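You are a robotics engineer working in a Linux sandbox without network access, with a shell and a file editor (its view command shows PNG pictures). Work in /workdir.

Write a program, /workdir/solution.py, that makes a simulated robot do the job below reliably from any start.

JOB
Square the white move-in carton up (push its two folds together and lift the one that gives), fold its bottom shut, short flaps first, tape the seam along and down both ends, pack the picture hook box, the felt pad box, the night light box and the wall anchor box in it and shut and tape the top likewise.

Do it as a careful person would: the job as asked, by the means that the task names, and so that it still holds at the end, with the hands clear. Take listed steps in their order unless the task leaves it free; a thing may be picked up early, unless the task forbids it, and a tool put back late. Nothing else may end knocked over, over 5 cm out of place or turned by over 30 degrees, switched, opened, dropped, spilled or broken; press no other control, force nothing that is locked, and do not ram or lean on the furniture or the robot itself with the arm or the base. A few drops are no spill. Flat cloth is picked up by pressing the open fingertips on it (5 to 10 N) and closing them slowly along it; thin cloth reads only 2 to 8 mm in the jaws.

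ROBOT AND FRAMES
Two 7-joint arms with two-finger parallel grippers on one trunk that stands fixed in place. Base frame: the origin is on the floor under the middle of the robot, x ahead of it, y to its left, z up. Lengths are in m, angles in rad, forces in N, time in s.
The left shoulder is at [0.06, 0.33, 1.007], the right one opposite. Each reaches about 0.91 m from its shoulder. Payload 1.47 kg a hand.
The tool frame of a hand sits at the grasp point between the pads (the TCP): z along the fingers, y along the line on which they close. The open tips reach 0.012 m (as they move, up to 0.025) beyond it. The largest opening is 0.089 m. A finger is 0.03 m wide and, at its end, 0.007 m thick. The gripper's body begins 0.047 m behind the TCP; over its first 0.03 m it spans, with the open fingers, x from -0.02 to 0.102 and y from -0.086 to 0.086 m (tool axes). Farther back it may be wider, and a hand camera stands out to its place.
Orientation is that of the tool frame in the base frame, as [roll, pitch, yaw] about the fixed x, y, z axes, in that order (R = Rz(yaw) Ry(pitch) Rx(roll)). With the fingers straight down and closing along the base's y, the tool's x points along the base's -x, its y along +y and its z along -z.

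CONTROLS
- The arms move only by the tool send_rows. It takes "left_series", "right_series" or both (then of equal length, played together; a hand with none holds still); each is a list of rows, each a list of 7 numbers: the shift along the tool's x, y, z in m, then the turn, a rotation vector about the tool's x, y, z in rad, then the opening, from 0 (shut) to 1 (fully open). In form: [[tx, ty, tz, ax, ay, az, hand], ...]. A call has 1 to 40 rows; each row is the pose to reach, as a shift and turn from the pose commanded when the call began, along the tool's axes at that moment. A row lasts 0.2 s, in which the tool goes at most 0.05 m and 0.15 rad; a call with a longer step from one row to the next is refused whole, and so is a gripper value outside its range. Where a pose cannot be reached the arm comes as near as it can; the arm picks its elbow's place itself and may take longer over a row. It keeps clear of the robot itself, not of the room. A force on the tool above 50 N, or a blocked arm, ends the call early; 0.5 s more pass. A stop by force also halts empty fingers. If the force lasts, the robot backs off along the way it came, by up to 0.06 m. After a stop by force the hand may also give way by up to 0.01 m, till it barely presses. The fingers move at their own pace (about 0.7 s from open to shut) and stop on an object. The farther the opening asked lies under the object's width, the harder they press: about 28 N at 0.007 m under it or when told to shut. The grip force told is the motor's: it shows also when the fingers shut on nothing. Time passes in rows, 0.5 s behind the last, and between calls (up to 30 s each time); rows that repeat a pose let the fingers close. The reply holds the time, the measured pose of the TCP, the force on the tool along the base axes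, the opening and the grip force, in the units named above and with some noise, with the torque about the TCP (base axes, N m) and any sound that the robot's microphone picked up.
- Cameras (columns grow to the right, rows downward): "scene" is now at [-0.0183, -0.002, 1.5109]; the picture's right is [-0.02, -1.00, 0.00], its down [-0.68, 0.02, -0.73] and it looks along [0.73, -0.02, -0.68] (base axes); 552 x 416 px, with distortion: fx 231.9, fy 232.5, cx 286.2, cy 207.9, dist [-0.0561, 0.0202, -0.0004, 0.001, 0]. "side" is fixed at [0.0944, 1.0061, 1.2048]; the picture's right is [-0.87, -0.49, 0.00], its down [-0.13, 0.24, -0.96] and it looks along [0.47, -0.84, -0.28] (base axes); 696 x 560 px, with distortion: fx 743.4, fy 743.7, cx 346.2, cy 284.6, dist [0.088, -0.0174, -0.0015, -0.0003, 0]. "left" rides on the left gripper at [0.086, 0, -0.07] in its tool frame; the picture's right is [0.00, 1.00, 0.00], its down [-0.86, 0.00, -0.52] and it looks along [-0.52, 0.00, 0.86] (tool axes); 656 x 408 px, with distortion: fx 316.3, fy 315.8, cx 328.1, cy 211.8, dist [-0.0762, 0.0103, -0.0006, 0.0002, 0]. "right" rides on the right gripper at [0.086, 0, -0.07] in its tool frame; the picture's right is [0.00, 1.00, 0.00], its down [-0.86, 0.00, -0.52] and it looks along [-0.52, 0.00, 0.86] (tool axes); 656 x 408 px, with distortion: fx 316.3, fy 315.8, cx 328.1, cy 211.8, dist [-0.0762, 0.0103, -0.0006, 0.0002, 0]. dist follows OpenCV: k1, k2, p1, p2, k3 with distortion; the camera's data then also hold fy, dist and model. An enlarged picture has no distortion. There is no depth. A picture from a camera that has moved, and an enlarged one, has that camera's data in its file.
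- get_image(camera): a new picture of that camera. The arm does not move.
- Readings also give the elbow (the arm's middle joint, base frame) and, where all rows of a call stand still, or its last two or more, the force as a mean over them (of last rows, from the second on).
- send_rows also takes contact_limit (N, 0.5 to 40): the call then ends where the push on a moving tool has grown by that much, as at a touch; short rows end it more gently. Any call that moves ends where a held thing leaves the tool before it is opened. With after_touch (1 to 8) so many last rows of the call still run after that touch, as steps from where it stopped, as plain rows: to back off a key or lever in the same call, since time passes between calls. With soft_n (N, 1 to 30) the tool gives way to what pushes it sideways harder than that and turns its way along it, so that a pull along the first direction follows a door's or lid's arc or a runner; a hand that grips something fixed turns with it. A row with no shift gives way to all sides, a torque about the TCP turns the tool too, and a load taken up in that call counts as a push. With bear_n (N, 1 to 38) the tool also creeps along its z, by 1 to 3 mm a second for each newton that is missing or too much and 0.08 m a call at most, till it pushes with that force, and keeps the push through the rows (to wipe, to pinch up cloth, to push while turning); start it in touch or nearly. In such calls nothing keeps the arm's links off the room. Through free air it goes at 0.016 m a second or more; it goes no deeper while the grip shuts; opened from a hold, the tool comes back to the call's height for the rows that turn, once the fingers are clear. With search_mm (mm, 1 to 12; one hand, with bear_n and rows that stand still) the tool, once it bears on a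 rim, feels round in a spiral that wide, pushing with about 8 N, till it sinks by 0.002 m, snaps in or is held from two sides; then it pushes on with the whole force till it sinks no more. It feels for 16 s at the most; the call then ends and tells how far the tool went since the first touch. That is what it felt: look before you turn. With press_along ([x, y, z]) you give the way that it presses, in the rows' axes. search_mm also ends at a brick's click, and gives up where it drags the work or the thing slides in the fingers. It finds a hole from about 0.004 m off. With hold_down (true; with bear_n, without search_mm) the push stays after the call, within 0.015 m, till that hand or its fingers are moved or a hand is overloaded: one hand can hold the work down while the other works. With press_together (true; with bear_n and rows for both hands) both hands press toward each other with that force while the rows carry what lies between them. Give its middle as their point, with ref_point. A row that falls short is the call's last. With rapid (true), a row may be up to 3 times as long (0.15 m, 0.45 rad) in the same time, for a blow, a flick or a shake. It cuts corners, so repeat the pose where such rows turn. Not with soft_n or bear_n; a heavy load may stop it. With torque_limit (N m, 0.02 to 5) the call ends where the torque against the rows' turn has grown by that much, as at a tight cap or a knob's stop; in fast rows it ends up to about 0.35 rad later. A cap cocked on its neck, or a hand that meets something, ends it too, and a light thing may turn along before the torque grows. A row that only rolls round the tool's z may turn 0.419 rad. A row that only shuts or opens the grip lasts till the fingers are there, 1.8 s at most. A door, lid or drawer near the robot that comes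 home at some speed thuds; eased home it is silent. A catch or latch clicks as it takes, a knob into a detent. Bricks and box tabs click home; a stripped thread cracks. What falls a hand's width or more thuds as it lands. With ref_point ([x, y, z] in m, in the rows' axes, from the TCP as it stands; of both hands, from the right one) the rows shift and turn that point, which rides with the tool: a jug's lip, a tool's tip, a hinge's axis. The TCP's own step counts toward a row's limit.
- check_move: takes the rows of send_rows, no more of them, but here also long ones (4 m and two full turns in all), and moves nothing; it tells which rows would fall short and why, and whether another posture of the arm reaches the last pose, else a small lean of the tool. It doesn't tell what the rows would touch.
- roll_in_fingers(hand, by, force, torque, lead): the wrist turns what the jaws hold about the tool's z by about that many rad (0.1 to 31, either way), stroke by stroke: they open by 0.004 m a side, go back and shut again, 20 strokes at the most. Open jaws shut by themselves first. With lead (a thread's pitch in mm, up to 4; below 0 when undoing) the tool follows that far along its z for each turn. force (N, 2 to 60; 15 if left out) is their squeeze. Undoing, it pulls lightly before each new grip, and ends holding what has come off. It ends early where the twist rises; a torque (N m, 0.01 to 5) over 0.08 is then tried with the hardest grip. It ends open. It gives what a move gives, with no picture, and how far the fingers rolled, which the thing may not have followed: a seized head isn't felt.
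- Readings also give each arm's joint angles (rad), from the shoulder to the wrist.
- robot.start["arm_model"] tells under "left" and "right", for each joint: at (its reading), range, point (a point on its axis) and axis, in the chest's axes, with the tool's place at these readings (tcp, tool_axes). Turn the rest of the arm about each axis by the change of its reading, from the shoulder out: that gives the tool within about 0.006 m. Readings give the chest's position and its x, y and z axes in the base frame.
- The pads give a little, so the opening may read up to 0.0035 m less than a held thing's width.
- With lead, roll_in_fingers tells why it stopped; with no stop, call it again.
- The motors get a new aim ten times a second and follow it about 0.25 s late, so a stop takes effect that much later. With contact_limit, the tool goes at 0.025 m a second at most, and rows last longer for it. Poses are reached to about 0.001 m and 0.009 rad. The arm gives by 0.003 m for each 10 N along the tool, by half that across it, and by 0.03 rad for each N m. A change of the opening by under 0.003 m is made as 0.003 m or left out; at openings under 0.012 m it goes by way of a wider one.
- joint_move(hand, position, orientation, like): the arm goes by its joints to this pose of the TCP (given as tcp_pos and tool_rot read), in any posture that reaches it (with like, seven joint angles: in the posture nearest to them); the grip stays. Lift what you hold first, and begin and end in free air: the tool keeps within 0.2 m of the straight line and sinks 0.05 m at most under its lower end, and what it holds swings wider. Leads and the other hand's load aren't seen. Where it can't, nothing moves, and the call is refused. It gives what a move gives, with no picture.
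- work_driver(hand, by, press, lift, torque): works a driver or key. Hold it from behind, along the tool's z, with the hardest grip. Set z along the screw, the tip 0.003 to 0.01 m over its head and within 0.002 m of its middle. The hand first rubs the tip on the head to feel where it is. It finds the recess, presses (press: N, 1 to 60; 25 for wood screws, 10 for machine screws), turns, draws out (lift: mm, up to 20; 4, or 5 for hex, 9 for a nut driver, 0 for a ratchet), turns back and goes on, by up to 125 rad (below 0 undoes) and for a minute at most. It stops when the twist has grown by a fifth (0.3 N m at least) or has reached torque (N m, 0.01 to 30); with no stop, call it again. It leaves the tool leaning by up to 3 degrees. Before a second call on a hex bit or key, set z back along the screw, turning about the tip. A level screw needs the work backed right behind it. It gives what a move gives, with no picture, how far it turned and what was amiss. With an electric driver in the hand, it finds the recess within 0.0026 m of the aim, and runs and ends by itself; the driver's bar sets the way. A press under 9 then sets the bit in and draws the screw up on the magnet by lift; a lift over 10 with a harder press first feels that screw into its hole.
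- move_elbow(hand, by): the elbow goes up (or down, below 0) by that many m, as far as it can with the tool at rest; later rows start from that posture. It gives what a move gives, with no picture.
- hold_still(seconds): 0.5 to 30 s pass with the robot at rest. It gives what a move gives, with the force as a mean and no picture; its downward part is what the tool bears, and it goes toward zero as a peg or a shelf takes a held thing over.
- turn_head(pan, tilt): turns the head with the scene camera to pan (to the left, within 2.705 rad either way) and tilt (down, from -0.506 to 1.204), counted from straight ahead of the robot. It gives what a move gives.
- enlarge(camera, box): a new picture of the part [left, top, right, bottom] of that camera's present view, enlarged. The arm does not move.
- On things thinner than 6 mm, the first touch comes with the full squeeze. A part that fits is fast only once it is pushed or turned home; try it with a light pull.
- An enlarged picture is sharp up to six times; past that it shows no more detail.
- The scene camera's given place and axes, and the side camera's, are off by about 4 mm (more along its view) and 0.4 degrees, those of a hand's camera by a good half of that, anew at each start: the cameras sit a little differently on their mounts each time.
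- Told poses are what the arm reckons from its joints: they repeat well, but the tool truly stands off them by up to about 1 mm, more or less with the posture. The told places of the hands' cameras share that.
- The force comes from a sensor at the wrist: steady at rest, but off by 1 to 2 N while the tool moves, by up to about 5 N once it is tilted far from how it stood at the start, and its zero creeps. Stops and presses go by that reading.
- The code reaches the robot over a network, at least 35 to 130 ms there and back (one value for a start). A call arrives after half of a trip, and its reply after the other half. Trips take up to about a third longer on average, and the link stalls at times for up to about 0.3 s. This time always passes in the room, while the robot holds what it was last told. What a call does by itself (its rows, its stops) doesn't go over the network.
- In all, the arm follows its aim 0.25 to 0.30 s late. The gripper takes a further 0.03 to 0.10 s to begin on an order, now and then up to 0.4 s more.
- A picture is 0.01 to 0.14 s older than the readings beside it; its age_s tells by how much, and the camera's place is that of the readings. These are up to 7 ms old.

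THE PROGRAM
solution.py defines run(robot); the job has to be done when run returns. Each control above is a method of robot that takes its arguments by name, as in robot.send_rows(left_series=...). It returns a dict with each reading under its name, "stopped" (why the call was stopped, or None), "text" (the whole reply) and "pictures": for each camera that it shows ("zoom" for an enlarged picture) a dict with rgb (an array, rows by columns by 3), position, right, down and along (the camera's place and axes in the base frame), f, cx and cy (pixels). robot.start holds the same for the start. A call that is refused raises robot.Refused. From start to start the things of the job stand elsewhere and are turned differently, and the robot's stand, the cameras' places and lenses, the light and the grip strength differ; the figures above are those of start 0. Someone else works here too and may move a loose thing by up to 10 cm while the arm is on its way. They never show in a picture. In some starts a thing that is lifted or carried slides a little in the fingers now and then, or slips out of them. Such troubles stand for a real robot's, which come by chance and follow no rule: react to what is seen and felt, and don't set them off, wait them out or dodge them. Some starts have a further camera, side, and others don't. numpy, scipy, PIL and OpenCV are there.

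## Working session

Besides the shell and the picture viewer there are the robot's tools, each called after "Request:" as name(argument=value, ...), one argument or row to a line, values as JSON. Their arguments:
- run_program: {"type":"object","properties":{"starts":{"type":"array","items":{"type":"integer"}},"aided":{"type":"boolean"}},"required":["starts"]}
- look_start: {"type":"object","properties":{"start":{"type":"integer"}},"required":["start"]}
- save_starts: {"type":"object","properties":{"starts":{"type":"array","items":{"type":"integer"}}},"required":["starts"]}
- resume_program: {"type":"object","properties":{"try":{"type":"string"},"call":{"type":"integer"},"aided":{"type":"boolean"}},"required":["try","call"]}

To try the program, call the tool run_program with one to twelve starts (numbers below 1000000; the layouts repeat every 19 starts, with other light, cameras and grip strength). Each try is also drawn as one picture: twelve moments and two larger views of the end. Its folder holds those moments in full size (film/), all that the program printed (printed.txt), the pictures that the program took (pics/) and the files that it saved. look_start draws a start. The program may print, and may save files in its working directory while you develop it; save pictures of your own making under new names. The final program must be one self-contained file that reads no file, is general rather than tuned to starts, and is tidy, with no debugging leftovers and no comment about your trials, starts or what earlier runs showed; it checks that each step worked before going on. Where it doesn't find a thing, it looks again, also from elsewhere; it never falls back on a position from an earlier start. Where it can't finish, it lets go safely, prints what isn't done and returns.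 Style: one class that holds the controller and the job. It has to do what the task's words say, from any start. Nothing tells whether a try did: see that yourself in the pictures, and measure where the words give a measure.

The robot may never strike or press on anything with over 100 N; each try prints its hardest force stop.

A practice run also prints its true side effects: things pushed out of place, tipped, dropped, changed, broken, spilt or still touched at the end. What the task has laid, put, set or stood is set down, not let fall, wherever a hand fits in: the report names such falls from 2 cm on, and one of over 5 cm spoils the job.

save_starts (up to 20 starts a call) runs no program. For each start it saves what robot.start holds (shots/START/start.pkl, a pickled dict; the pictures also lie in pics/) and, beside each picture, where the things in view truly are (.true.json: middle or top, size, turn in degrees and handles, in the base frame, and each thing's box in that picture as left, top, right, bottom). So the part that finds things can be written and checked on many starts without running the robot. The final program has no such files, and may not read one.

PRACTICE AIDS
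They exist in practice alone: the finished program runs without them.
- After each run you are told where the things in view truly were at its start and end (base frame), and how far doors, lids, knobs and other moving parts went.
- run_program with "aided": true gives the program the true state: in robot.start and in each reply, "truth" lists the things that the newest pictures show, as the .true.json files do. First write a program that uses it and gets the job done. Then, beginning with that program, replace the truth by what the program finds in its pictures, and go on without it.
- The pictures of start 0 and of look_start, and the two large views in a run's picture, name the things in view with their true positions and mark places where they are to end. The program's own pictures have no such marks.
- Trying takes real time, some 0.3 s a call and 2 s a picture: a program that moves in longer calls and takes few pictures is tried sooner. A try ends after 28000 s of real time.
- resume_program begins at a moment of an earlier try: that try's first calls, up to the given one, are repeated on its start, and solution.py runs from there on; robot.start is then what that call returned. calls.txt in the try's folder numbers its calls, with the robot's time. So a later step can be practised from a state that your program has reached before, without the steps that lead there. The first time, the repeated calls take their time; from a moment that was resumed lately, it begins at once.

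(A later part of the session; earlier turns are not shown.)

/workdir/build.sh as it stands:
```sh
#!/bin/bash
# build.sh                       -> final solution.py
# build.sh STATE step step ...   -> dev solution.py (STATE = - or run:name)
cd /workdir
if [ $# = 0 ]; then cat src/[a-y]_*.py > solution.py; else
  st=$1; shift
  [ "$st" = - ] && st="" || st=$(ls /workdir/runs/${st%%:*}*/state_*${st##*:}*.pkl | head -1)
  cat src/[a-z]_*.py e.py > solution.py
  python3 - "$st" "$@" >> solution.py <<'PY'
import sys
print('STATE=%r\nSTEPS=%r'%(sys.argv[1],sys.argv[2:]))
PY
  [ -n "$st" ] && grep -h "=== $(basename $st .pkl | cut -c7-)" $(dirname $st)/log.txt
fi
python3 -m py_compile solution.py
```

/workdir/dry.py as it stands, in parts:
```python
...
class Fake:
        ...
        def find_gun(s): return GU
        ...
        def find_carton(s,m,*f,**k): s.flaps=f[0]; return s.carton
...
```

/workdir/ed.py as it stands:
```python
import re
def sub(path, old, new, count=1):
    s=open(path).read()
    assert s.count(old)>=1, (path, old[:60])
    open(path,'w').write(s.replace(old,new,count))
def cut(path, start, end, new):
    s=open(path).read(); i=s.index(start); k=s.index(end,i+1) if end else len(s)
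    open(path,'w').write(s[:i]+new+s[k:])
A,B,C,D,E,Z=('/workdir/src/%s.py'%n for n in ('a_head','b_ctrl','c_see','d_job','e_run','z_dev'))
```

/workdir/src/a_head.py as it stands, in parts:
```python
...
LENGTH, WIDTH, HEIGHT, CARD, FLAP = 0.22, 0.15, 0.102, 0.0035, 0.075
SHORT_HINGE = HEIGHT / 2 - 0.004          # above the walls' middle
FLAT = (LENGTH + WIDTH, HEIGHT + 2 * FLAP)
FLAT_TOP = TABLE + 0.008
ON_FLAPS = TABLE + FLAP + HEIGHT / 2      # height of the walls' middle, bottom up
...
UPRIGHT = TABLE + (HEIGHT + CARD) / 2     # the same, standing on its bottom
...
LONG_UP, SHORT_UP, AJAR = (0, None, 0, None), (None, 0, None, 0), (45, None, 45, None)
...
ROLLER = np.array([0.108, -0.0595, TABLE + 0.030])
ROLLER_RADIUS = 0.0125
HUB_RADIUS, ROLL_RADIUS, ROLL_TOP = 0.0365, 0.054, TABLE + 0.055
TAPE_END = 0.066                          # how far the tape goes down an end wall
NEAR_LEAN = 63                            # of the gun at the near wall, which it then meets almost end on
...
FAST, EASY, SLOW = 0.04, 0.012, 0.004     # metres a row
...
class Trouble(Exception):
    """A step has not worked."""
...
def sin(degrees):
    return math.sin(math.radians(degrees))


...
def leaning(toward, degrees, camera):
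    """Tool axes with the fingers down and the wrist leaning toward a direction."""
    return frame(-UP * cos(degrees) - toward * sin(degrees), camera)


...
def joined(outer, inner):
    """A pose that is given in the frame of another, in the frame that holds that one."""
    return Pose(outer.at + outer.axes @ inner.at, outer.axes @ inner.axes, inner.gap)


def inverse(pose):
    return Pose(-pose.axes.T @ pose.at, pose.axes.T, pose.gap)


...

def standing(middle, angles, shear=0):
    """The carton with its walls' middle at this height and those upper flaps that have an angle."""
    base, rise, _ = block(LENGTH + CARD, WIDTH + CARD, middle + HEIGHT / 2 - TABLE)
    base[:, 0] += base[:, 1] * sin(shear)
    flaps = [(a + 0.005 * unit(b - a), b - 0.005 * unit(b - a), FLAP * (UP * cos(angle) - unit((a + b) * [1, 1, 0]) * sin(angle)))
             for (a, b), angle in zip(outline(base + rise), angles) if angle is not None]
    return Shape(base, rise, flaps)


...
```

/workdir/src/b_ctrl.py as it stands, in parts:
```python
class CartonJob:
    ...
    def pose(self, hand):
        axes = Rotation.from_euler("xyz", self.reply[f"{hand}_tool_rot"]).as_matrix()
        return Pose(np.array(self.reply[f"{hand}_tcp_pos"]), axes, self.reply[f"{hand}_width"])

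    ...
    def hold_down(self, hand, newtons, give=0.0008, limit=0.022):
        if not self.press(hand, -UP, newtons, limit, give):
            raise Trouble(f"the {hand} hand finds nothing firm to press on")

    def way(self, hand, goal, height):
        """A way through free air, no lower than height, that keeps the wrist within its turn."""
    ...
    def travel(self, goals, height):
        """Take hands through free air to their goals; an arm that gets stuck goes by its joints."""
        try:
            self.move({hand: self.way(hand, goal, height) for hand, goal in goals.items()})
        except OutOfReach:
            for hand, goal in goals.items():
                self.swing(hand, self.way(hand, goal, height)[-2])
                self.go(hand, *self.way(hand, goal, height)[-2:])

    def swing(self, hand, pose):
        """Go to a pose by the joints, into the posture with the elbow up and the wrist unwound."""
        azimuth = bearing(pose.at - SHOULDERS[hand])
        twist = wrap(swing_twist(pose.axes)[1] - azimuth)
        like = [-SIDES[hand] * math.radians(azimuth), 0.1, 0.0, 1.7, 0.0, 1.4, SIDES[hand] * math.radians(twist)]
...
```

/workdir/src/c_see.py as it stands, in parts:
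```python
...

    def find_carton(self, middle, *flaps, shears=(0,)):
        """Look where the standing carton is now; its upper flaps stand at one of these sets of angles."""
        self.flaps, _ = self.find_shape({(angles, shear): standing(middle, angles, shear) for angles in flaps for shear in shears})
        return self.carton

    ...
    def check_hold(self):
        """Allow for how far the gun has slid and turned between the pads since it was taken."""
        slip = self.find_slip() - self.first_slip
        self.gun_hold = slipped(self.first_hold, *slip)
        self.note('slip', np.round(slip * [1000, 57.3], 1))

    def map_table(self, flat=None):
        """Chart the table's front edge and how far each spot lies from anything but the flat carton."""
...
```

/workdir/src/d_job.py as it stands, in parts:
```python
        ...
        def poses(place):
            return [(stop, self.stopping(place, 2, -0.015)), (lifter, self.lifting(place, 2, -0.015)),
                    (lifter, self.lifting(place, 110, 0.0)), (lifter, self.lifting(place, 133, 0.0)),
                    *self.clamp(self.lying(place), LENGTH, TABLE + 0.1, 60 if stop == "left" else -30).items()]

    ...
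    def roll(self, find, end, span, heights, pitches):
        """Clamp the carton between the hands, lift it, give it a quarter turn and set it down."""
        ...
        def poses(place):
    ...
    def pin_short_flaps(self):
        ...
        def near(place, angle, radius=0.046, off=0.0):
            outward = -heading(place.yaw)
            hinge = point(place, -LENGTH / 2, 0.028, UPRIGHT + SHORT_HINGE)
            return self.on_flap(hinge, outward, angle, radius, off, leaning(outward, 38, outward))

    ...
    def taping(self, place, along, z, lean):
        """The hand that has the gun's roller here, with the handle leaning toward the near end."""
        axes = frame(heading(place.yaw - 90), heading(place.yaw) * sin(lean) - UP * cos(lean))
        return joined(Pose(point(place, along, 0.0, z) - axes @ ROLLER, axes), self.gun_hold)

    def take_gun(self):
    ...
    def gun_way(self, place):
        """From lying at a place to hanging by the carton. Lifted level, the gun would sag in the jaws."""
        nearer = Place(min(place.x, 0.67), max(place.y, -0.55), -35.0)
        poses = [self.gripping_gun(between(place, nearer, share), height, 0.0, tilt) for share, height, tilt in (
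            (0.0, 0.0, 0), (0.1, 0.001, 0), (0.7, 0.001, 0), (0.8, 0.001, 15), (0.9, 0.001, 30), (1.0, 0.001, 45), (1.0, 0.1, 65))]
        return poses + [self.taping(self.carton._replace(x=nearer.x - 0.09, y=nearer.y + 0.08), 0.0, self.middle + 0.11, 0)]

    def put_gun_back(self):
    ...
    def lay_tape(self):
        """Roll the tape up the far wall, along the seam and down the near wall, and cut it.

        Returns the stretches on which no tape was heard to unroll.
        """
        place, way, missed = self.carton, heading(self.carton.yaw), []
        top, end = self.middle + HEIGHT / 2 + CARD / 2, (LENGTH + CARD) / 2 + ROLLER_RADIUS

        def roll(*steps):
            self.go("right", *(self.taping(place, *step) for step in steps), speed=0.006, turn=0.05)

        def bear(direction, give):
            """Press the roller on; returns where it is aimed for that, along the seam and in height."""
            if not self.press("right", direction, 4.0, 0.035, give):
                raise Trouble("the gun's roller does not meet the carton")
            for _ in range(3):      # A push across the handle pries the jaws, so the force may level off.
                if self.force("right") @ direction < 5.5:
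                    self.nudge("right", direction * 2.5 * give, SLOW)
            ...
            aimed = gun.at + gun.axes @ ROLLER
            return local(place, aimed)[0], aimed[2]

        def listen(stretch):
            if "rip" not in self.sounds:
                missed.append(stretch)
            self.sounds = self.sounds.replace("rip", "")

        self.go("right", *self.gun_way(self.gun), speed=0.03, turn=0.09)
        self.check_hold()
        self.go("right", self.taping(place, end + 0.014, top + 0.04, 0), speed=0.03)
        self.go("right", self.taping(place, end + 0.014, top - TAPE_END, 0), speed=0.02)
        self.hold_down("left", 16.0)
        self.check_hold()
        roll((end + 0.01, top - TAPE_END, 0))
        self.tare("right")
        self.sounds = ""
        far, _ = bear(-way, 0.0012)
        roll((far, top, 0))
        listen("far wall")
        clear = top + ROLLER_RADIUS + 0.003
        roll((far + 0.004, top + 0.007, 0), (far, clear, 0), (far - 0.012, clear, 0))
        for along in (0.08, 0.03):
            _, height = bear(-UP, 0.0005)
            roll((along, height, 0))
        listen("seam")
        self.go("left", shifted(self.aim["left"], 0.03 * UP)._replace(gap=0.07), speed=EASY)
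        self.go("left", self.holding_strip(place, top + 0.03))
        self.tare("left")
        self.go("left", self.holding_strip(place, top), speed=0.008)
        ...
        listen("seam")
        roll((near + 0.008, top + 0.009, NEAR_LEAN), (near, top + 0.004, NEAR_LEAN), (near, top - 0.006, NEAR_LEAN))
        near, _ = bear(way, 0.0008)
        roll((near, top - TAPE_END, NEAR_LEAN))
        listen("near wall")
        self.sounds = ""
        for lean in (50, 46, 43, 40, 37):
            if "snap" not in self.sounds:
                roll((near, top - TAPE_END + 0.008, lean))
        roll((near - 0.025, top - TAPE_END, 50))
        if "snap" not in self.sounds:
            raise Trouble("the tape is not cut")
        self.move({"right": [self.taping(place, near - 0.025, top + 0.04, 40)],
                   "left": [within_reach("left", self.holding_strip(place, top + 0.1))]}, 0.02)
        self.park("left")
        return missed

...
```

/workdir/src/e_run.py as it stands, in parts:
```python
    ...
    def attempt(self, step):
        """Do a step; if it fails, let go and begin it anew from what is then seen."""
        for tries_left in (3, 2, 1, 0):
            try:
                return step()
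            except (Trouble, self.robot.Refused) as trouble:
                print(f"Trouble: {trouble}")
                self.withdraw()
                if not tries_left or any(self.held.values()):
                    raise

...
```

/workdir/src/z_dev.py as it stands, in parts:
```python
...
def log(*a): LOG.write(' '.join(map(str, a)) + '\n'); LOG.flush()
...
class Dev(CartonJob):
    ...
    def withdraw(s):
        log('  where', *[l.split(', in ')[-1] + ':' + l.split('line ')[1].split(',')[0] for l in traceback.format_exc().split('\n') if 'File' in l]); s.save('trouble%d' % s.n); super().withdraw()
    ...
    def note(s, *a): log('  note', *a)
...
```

View /workdir/v/a.png

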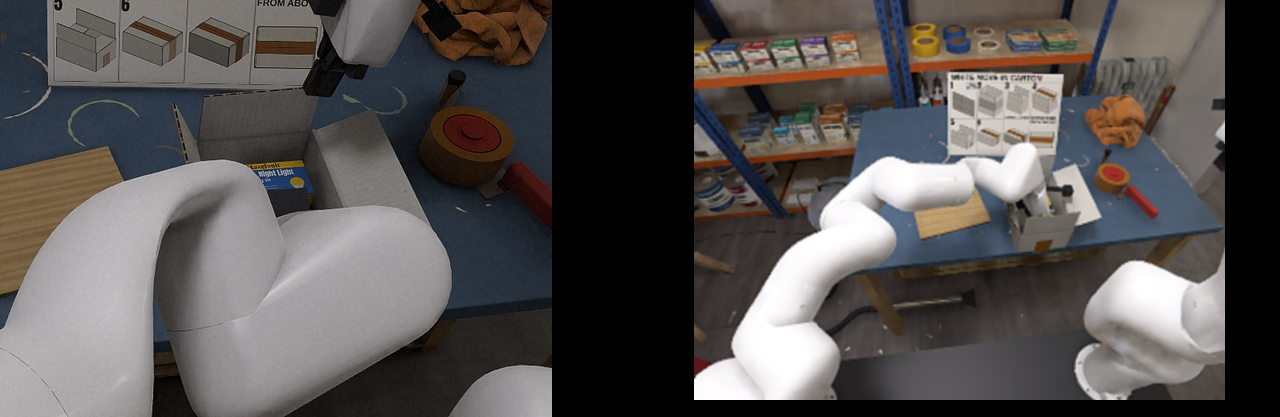

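```bash
cd /workdir; cat > p2.py <<'E'
from ed import *
sub(D,"leaning(outward, 38, outward))","leaning(outward, np.interp(angle, [0, 65], [18, 38]), outward))")
sub(A,'''def standing(middle, angles, shear=0):''','''def standing(middle, angles, shear=SHEAR):''')
sub(A,'''    base[:, 0] += base[:, 1] * sin(shear)''','''    base[:, 0] += base[:, 1] * sin(shear if middle == ON_FLAPS else -shear)''')
sub(A,'''FLAT = (LENGTH''','''SHEAR = 2                                 # degrees by which the creases spring back with the short flaps folded in
FLAT = (LENGTH''')
sub(C,'shears=(0,)):','shears=(SHEAR,)):')
sub(B,'''                self.go(hand, *self.way(hand, goal, height)[-2:])
''','''                self.go(hand, *self.way(hand, goal, height)[-2:])
        for hand in goals:      # A row that falls short under load leaves the robot with another aim than is noted here.
            if not self.held[hand] and np.linalg.norm(self.pose(hand).at - self.aim[hand].at) > 0.003:
                goal, self.aim[hand] = self.aim[hand], self.pose(hand)._replace(gap=self.aim[hand].gap)
                self.go(hand, goal)
''')
sub(C,'''        """Allow for how far the gun has slid and turned between the pads since it was taken."""''','''        """Allow for how far the gun has slid and turned between the pads; returns whether that is little."""''')
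sub(C,'''        self.note('slip', np.round(slip * [1000, 57.3], 1))
''','''        self.note('slip', np.round(slip * [1000, 57.3], 1))
        return abs(slip[0]) < 0.012 and abs(slip[1]) < 0.15
''')
sub(D,'''        self.go("right", *self.gun_way(self.gun), speed=0.03, turn=0.09)
        self.check_hold()
        self.go("right", self.taping(place, end + 0.014, top + 0.04, 0), speed=0.03)
        self.go("right", self.taping(place, end + 0.014, top - TAPE_END, 0), speed=0.02)
        self.hold_down("left", 16.0)
        self.check_hold()
        roll((end + 0.01, top - TAPE_END, 0))''','''        def carry(*poses):
            self.go("right", *poses, speed=0.025, turn=0.09)
            if not self.check_hold():
                raise Trouble("the tape gun has slid too far in the hand")

        carry(*self.gun_way(self.gun))
        self.hold_down("left", 16.0)
        carry(self.taping(place, end + 0.014, top + 0.04, 0))
        carry(self.taping(place, end + 0.014, foot, 0))
        roll((end + 0.01, foot, 0))''')
sub(D,'''(LENGTH + CARD) / 2 + ROLLER_RADIUS

''','''(LENGTH + CARD) / 2 + ROLLER_RADIUS
        foot = top - TAPE_ENDS[self.middle]

''')
s=open(D).read().replace('top - TAPE_END,','foot,').replace('top - TAPE_END + 0.008','foot + 0.008'); open(D,'w').write(s)
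sub(A,'TAPE_END = 0.066                          # how far the tape goes down an end wall','TAPE_ENDS = {ON_FLAPS: 0.066, UPRIGHT: 0.066}       # how far the roller goes down an end wall')
sub(D,'''        clear = top + ROLLER_RADIUS + 0.003
''','''        clear = top + ROLLER_RADIUS + 0.006
''')
sub(E,'for tries_left in (3, 2, 1, 0):','for tries_left in range(5, -1, -1):')
E
python3 p2.py; cat > e.py <<'E'
def stepwise(j):
    """dev: cut the wall strokes of lay_tape into 4 mm calls"""
    go=j.go
    def slow(hand,*poses,speed=FAST,turn=0.12):
        d=poses[0].at-j.aim[hand].at
        if speed==0.006 and len(poses)==1 and abs(d[2])>0.03 and np.hypot(*d[:2])<0.005:
            a=j.aim[hand]
            for s in np.linspace(0,1,int(abs(d[2])/0.004)+1)[1:]:
                go(hand,poses[0]._replace(at=a.at+d*s),speed=speed); g=joined(j.pose('right'),inverse(j.gun_hold)); log('  note depth %.1f'%(1000*(j.middle+HEIGHT/2+CARD/2-(g.at+g.axes@ROLLER)[2])))
        else: go(hand,*poses,speed=speed,turn=turn)
    j.go=slow
def lifts(j,n):
    j.find_carton(UPRIGHT,SHORT_UP)
    for k in range(n):
        try:
            j.take_gun(); log('  note grip',j.reply['right_finger_force'])
            w=j.gun_way(j.gun)
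            for part in (w[:3],w[3:6],w[6:7],w[7:]):
                j.go('right',*part,speed=0.03,turn=0.09); j.check_hold()
            j.put_gun_back()
        except Trouble as t:
            log('!!',t); j.withdraw(); j.gun=j.find_gun()
E
./build.sh 072_start11:s13 'stepwise(j)' '13:!'
```

```text
=== s13 call 350 t=761 carton (0.5080,-0.2805,-1.8) L-0.7,-0.1,-0.1,1.8,-0.0,1.4,-0.8 R-0.7,-0.1,-0.1,1.8,-0.0,1.4,-0.8
```

Request:
resume_program(
  try="072_start11",
  call=350,
  aided=true,
)

```text
start 11: the program crashed; ended at 764 s after 0 calls; force stops 0; side effects: none; picture: runs/073_start11/film.png
truly, at the start (base frame, m): white move-in carton middle [0.59, -0.28, 0.742], turned -90.0 degrees; picture hook box middle [0.538, 0.032, 0.766], turned -79.0 degrees; white move-in carton inside top [0.545, -0.28, 0.818], turned -90.0 degrees; felt pad box middle [0.559, -0.082, 0.763], turned -79.0 degrees; night light box middle [0.636, 0.05, 0.768], turned -79.0 degrees; wall anchor box middle [0.657, -0.064, 0.765], turned -79.0 degrees; white move-in carton front bottom flap middle [0.501, -0.28, 0.742], turned to 0.0 degrees (shut 90.0, open 0.0); white move-in carton left bottom flap middle [0.505, -0.245, 0.748], turned to 0.0 degrees (shut 90.0, open 0.0); white move-in carton back bottom flap middle [0.501, -0.43, 0.751], turned to 0.0 degrees (shut 90.0, open 0.0); white move-in carton left wall middle [0.59, -0.245, 0.748], turned to 2.0 degrees (shut 90.0, open 0.0); white move-in carton right bottom flap middle [0.505, -0.465, 0.744], turned to -0.0 degrees (shut 90.0, open 0.0); spares board middle [0.598, -0.016, 0.744], turned -79.0 degrees; white move-in carton back wall middle [0.59, -0.43, 0.751], turned to 178.0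 degrees (shut 90.0, open 0.0); white move-in carton left top flap middle [0.675, -0.245, 0.748], turned to 0.0 degrees (shut 90.0, open 0.0); white move-in carton front top flap middle [0.679, -0.28, 0.742], turned to 0.0 degrees (shut 90.0, open 0.0); white move-in carton back top flap middle [0.679, -0.43, 0.751], turned to 0.0 degrees (shut 90.0, open 0.0)
truly, at the end (base frame, m): white move-in carton middle [0.51, -0.358, 0.792], turned 178.0 degrees; picture hook box middle [0.559, -0.303, 0.764], turned -91.0 degrees; white move-in carton inside top [0.513, -0.282, 0.748], turned 178.0 degrees; felt pad box middle [0.488, -0.301, 0.76], turned -91.0 degrees; night light box middle [0.562, -0.305, 0.8], turned -91.0 degrees; wall anchor box middle [0.492, -0.302, 0.79], turned -92.0 degrees; white move-in carton front top flap middle [0.509, -0.393, 0.859], turned to -64.7 degrees (shut 90.0, open 0.0); red tape gun middle [0.6, -0.619, 0.769], turned 14.0 degrees; white move-in carton right top flap middle [0.398, -0.278, 0.877], turned to 0.2 degrees (shut 90.0, open 0.0)
truly, parts that move: white move-in carton front bottom flap turns from 90 (shut) to 0 (open) degrees: 0 at the start, 0 to 90.4 on the way, 90.2 at the end; white move-in carton left bottom flap turns from 90 (shut) to 0 (open) degrees: 0 at the start, 0 to 152.8 on the way, 89.9 at the end; white move-in carton back bottom flap turns from 90 (shut) to 0 (open) degrees: 0 at the start, -1.5 to 90.4 on the way, 90.2 at the end; white move-in carton left wall turns from 90 (shut) to 0 (open) degrees: 2 at the start, 2 to 135 on the way, 87.4 at the end; white move-in carton right bottom flap turns from 90 (shut) to 0 (open) degrees: -0 at the start, -0 to 152.5 on the way, 89.9 at the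 end; white move-in carton back wall turns from 90 (shut) to 0 (open) degrees: 178 at the start, 45 to 178 on the way, 92.6 at the end; white move-in carton left top flap turns from 90 (shut) to 0 (open) degrees: 0 at the start, 0 to 0 on the way, 0 at the end; white move-in carton front top flap turns from 90 (shut) to 0 (open) degrees: 0 at the start, -108.8 to 5.8 on the way, -64.7 at the end
Traceback (most recent call last):
  File "solution.py", line 1748, in run
    j.save('s%02d' % i); step() if once else j.attempt(step)
    ~~~~~~^^^^^^^^^^^^^
  File "solution.py", line 1719, in save
    pickle.dump(json.loads('{}') or freeze(d), open('state_%s.pkl' % name, 'wb')); log('=== %s call %d t=%.0f carton %s' % (name, s.n, s.reply['clock'], P(s.carton)), *[h[0].upper() + ','.join('%.1f' % q for q in s.reply[h + '_joint angles']) for h in HANDS])
    ~~~~~~~~~~~^^^^^^^^^^^^^^^^^^^^^^^^^^^^^^^^^^^^^^^^^^^^^^^^^^^^^^^^^^^^^^^^^^
AttributeError: Can't get local object 'stepwise.<locals>.slow'

During handling of the above exception, another exception occurred:

Traceback (most recent call last):
  File "solution.py", line 1751, in run
    log(*[l.strip()[-70:] for l in traceback.format_exc().split('\n')[1:] if 'File' in l][2:], traceback.format_exc().split('\n')[-2]); j.save('fail')
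                                                                                                                                        ~~~~~~^^^^^^^^
  File "solution.py", line 1719, in save
    pickle.dump(json.loads('{}') or freeze(d), open('state_%s.pkl' % name, 'wb')); log('=== %s call %d t=%.0f carton %s' % (name, s.n, s.reply['clock'], P(s.carton)), *[h[0].upper() + ','.join('%.1f' % q for q in s.reply[h + '_joint angles']) for h in HANDS])
    ~~~~~~~~~~~^^^^^^^^^^^^^^^^^^^^^^^^^^^^^^^^^^^^^^^^^^^^^^^^^^^^^^^^^^^^^^^^^^
AttributeError: Can't get local object 'stepwise.<locals>.slow'
```

```bash
cd /workdir; grep -E 'depth|heard|===|!!|File|reach|MOVED|glimpse|found' $(ls -d runs/* | tail -1)/log.txt | sed -E 's/^[0-9]+ .*(heard: [a-z, ]*).*/\1/; s/  note depth//' | cut -c1-200 | tr '\n' ';'
```

```text
=== x0 call 350 t=761 carton (0.5080,-0.2805,-1.8) L-0.7,-0.1,-0.1,1.8,-0.0,1.4,-0.8 R-0.6,-0.1,-0.1,1.8,-0.0,1.4,-0.8;
```

```bash
cd /workdir; ls; cat build.sh; wc -l src/*; cat src/z_dev.py
```

```text
__pycache__
a.sh
build.sh
cam.py
dry.py
e.py
ed.py
exp1.py
g.py
g1.py
g2.py
ih.py
kin.py
l.sh
lay.pkl
lib.py
lib0.py
m.sh
mont.py
p.sh
p1.py
p2.py
pics
plan.py
roll2.py
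rolls.pkl
rolls.py
runs
shots
solution.py
src
src_064
start0
steps.txt
summ.py
t.py
tabs.py
v
#!/bin/bash
# build.sh                       -> final solution.py
# build.sh STATE step step ...   -> dev solution.py (STATE = - or run:name)
cd /workdir
if [ $# = 0 ]; then cat src/[a-y]_*.py > solution.py; else
  st=$1; shift
  [ "$st" = - ] && st="" || st=$(ls /workdir/runs/${st%%:*}*/state_*${st##*:}*.pkl | head -1)
  cat src/[a-z]_*.py e.py > solution.py
  python3 - "$st" "$@" >> solution.py <<'PY'
import sys
print('STATE=%r\nSTEPS=%r'%(sys.argv[1],sys.argv[2:]))
PY
  [ -n "$st" ] && grep -h "=== $(basename $st .pkl | cut -c7-)" $(dirname $st)/log.txt
fi
python3 -m py_compile solution.py
  438 src/a_head.py
  186 src/b_ctrl.py
  230 src/c_see.py
  718 src/d_job.py
   63 src/e_run.py
  117 src/z_dev.py
 1752 total


import pickle, json, time, traceback, os
from PIL import Image
np.set_printoptions(precision=4, suppress=True, linewidth=220)
LOG = open('log.txt', 'w')
def log(*a): LOG.write(' '.join(map(str, a)) + '\n'); LOG.flush()
def P(p): return '(%.4f,%.4f,%.1f)' % tuple(p) if p is not None else None
_fit = fit_edges
FITS = []
def fit_edges(picture, edges, guess, shift, turn):
    t = time.time(); r = _fit(picture, edges, guess, shift, turn)
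    im = np.ascontiguousarray(picture['rgb']).copy()
    for a, b in edges:
        for k in np.linspace(0, 1, max(2, int(np.linalg.norm(b - a) / 0.008))):
            u = project(picture, placed(r[0], a + (b - a) * k)); cv2.circle(im, (int(u[0] * 16), int(u[1] * 16)), 14, (255, 0, 255), -1, cv2.LINE_AA, 4)
    FITS.append(1); Image.fromarray(im).save('fit_%03d.png' % len(FITS))
    log('  fit', len(FITS), P(guess), '->', P(r[0]), 'seen %.2f' % r[1], '%.1fs' % (time.time() - t))
    return r
class Dev(CartonJob):
    def __init__(s, robot):
        s.lastf = {h: 0 for h in HANDS}; s.n = 0; s.T = {}; s.said = {}
        super().__init__(robot); s.truth(robot.start)
    def truth(s, r):
        s.cur = {t['name'].replace('white move-in carton', 'C').strip(): t for t in r.get('truth') or []}
        s.T.update(s.cur)
    def state(s):
        o = []
        for n, t in sorted(s.cur.items()):
            if 'now' in t:
                if n.endswith(('back wall', 'right wall')): continue
                k = ''.join(w[0] if w != 'back' else 'k' for w in n.split()[1:]); v = '%d' % round(t['now'])
            elif 'gun' in n and s.held['right']:
                p = s.pose('right'); A = np.diag([1, -1, -1]) @ s.first_hold.axes @ p.axes.T; c = A @ (np.array(t['centre']) - p.at); h = A @ (np.array(t['centre']) - t['handles'][0])
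                k = 'inhand'; v = '%d,%d,%d/%d' % (*np.round(c * 500) * 2, round(math.degrees(math.atan2(h[2], h[0]))))
            elif 'centre' in t: k = n.split()[-2 if 'box' in n else -1][:4]; v = '%s/%d/%d' % (','.join('%.3f' % x for x in t['centre']), t.get('yaw', 0), t.get('tilt', 0))
            else: continue
            if s.said.get(k, '0') != v: o.append(k + '=' + v); s.said[k] = v
        return ' '.join(o)
    def call(s, control, **a):
        r = super().call(control, **a); s.n += 1; s.truth(r)
        if 'left_tcp_pos' in r and control not in ('enlarge', 'get_image'):
            hs = [h for h in HANDS if h + '_series' in a or a.get('hand') == h or np.linalg.norm(s.force(h) - s.lastf[h]) > 2.5]
            for h in hs: s.lastf[h] = s.force(h)
            extra = [l[:150] for l in r['text'].split('\n') if not l.startswith(('clock', 'left_', 'right_', 'chest', 'head', 'left joints', 'right joints', 'stops so far'))]
            extra = ['TOUCH' if 'as much as was asked' in e else e for e in extra]
            if control == 'joint_move': extra.append('JOINTMOVE')
            log(s.n, *['%s%s F%s%s' % (h[0].upper(), ','.join('%.3f' % x for x in r[h + '_tcp_pos']), ','.join('%.1f' % x for x in s.force(h)), ' w%.4f' % r[h + '_width'] if r[h + '_finger_force'] > 3 and r[h + '_width'] > 0.001 else '') for h in hs], *extra, '|', s.state())
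        else:
            st = s.state()
            if st: log(s.n, control, '|', st)
        return r
    def withdraw(s):
        log('  where', *[l.split(', in ')[-1] + ':' + l.split('line ')[1].split(',')[0] for l in traceback.format_exc().split('\n') if 'File' in l]); s.save('trouble%d' % s.n); super().withdraw()
    def correct_sight(s, seen, true):
        super().correct_sight(seen, true); log('  sight', true - seen, s.sight_error)
    def err(s, place):
        t = s.cur.get('C'); lw = s.T.get('C left wall', {}).get('now', 90); err = ''
        if t and t.get('tilt', 0) > 80 and 'centre' in t:
            yaw = wrap(t['yaw'], 180); up = t['centre'][2] < 0.83; off = heading(t['yaw'] + (-lw if up else lw)) * 0.075
            c = np.array(t['centre']) + off; a, b = local(Place(c[0], c[1], yaw), point(place)); err = 'ERR %.0f,%.0f,%.1f' % (a * 1000, b * 1000, wrap(place.yaw - yaw, 180))
        return 'lw=%d ' % lw + err
    def find_shape(s, shapes):
        name = super().find_shape(shapes); log('  found', str(name).replace('None', '-').replace(' ', ''), P(s.carton), s.err(s.carton)); return name
    def glimpse(s, shape, shift, turn):
        r = super().glimpse(shape, shift, turn)
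        if turn: log('  note glimpse', P(r), s.err(r) if r else '')
        return r
    def stays_put(s):
        r = super().stays_put()
        if not r: log('  note MOVED?')
        return r
    def note(s, *a): log('  note', *a)
    def best_spot(s, wish, yaws, zones, foot, poses, swept=None):
        r = super().best_spot(wish, yaws, zones, foot, poses, swept)
        log('  spot', P(wish), '->', P(r), 'room %.3f foot %.3f reach' % (s.room(placed(r, zones)[None])[0], placed(r, foot)[:, 0].min() - s.table_edge), np.round([spare_reach(h, p) for h, p in poses(r)], 3))
        im = np.repeat(np.clip(128 + s.clearance * 1500, 0, 255).astype(np.uint8)[..., None], 3, 2); im[s.clearance < 0] = (200, 0, 0)
        for q in ((placed(r, zones)[:, :2] - MAP_CORNER) / MAP_CELL).astype(int): im[q[0], q[1]] = (0, 0, 255)
        im[int((s.table_edge - MAP_CORNER[0]) / MAP_CELL)] = (0, 255, 0)
        Image.fromarray(im[::-1, ::-1]).save('spot_%03d.png' % s.n)
        return r
    def save(s, name):
        d = {k: v for k, v in s.__dict__.items() if k != 'robot'}
        pickle.dump(json.loads('{}') or freeze(d), open('state_%s.pkl' % name, 'wb')); log('=== %s call %d t=%.0f carton %s' % (name, s.n, s.reply['clock'], P(s.carton)), *[h[0].upper() + ','.join('%.1f' % q for q in s.reply[h + '_joint angles']) for h in HANDS])
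    def load(s, path):
        s.__dict__.update(thaw(pickle.load(open(path, 'rb')))); s.reply = dict(s.reply, **{k: v for k, v in s.robot.start.items() if k.startswith(('left_', 'right_'))}); s.said = {}
    def snap(s, at, radius=0.25): s.look_at(np.array(at, float), radius)
def freeze(o):
    if o is GUN: return {'__gun': 1}
    if isinstance(o, (Pose, Place, Box, Shape)): return {'__nt': type(o).__name__, 'v': [freeze(x) for x in o]}
    if isinstance(o, dict): return {k: freeze(v) for k, v in o.items()}
    if isinstance(o, (list, tuple)): return type(o)(freeze(x) for x in o)
    return o
def thaw(o):
    if isinstance(o, dict) and '__gun' in o: return GUN
    if isinstance(o, dict): return globals()[o['__nt']](*[thaw(x) for x in o['v']]) if '__nt' in o else {k: thaw(v) for k, v in o.items()}
    if isinstance(o, (list, tuple)): return type(o)(thaw(x) for x in o)
    return o
def print(*a): log('!!', *a)
def run(robot):
    j = Dev(robot)
    if STATE: j.load(STATE)
    todo = [s for _, steps in j.stages() for s in steps]
    steps = []
    for s in STEPS:
        m = re.fullmatch(r'(\d*):(\d*)(!?)', s)
        steps += [(i, todo[i], m.group(3)) for i in range(int(m.group(1) or 0), int(m.group(2) or len(todo)))] if m else [(None, s, '!')]
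    try:
        for k, (i, step, once) in enumerate(steps):
            if i is None:
                j.save('x%d' % k); exec(step if '(' in step else 'j.%s()' % step, dict(globals(), j=j))
            else:
                j.save('s%02d' % i); step() if once else j.attempt(step)
        j.save('end')
    except Exception:
        log(*[l.strip()[-70:] for l in traceback.format_exc().split('\n')[1:] if 'File' in l][2:], traceback.format_exc().split('\n')[-2]); j.save('fail')
        if j.carton: j.snap(point(j.carton, z=0.85), 0.35)
```

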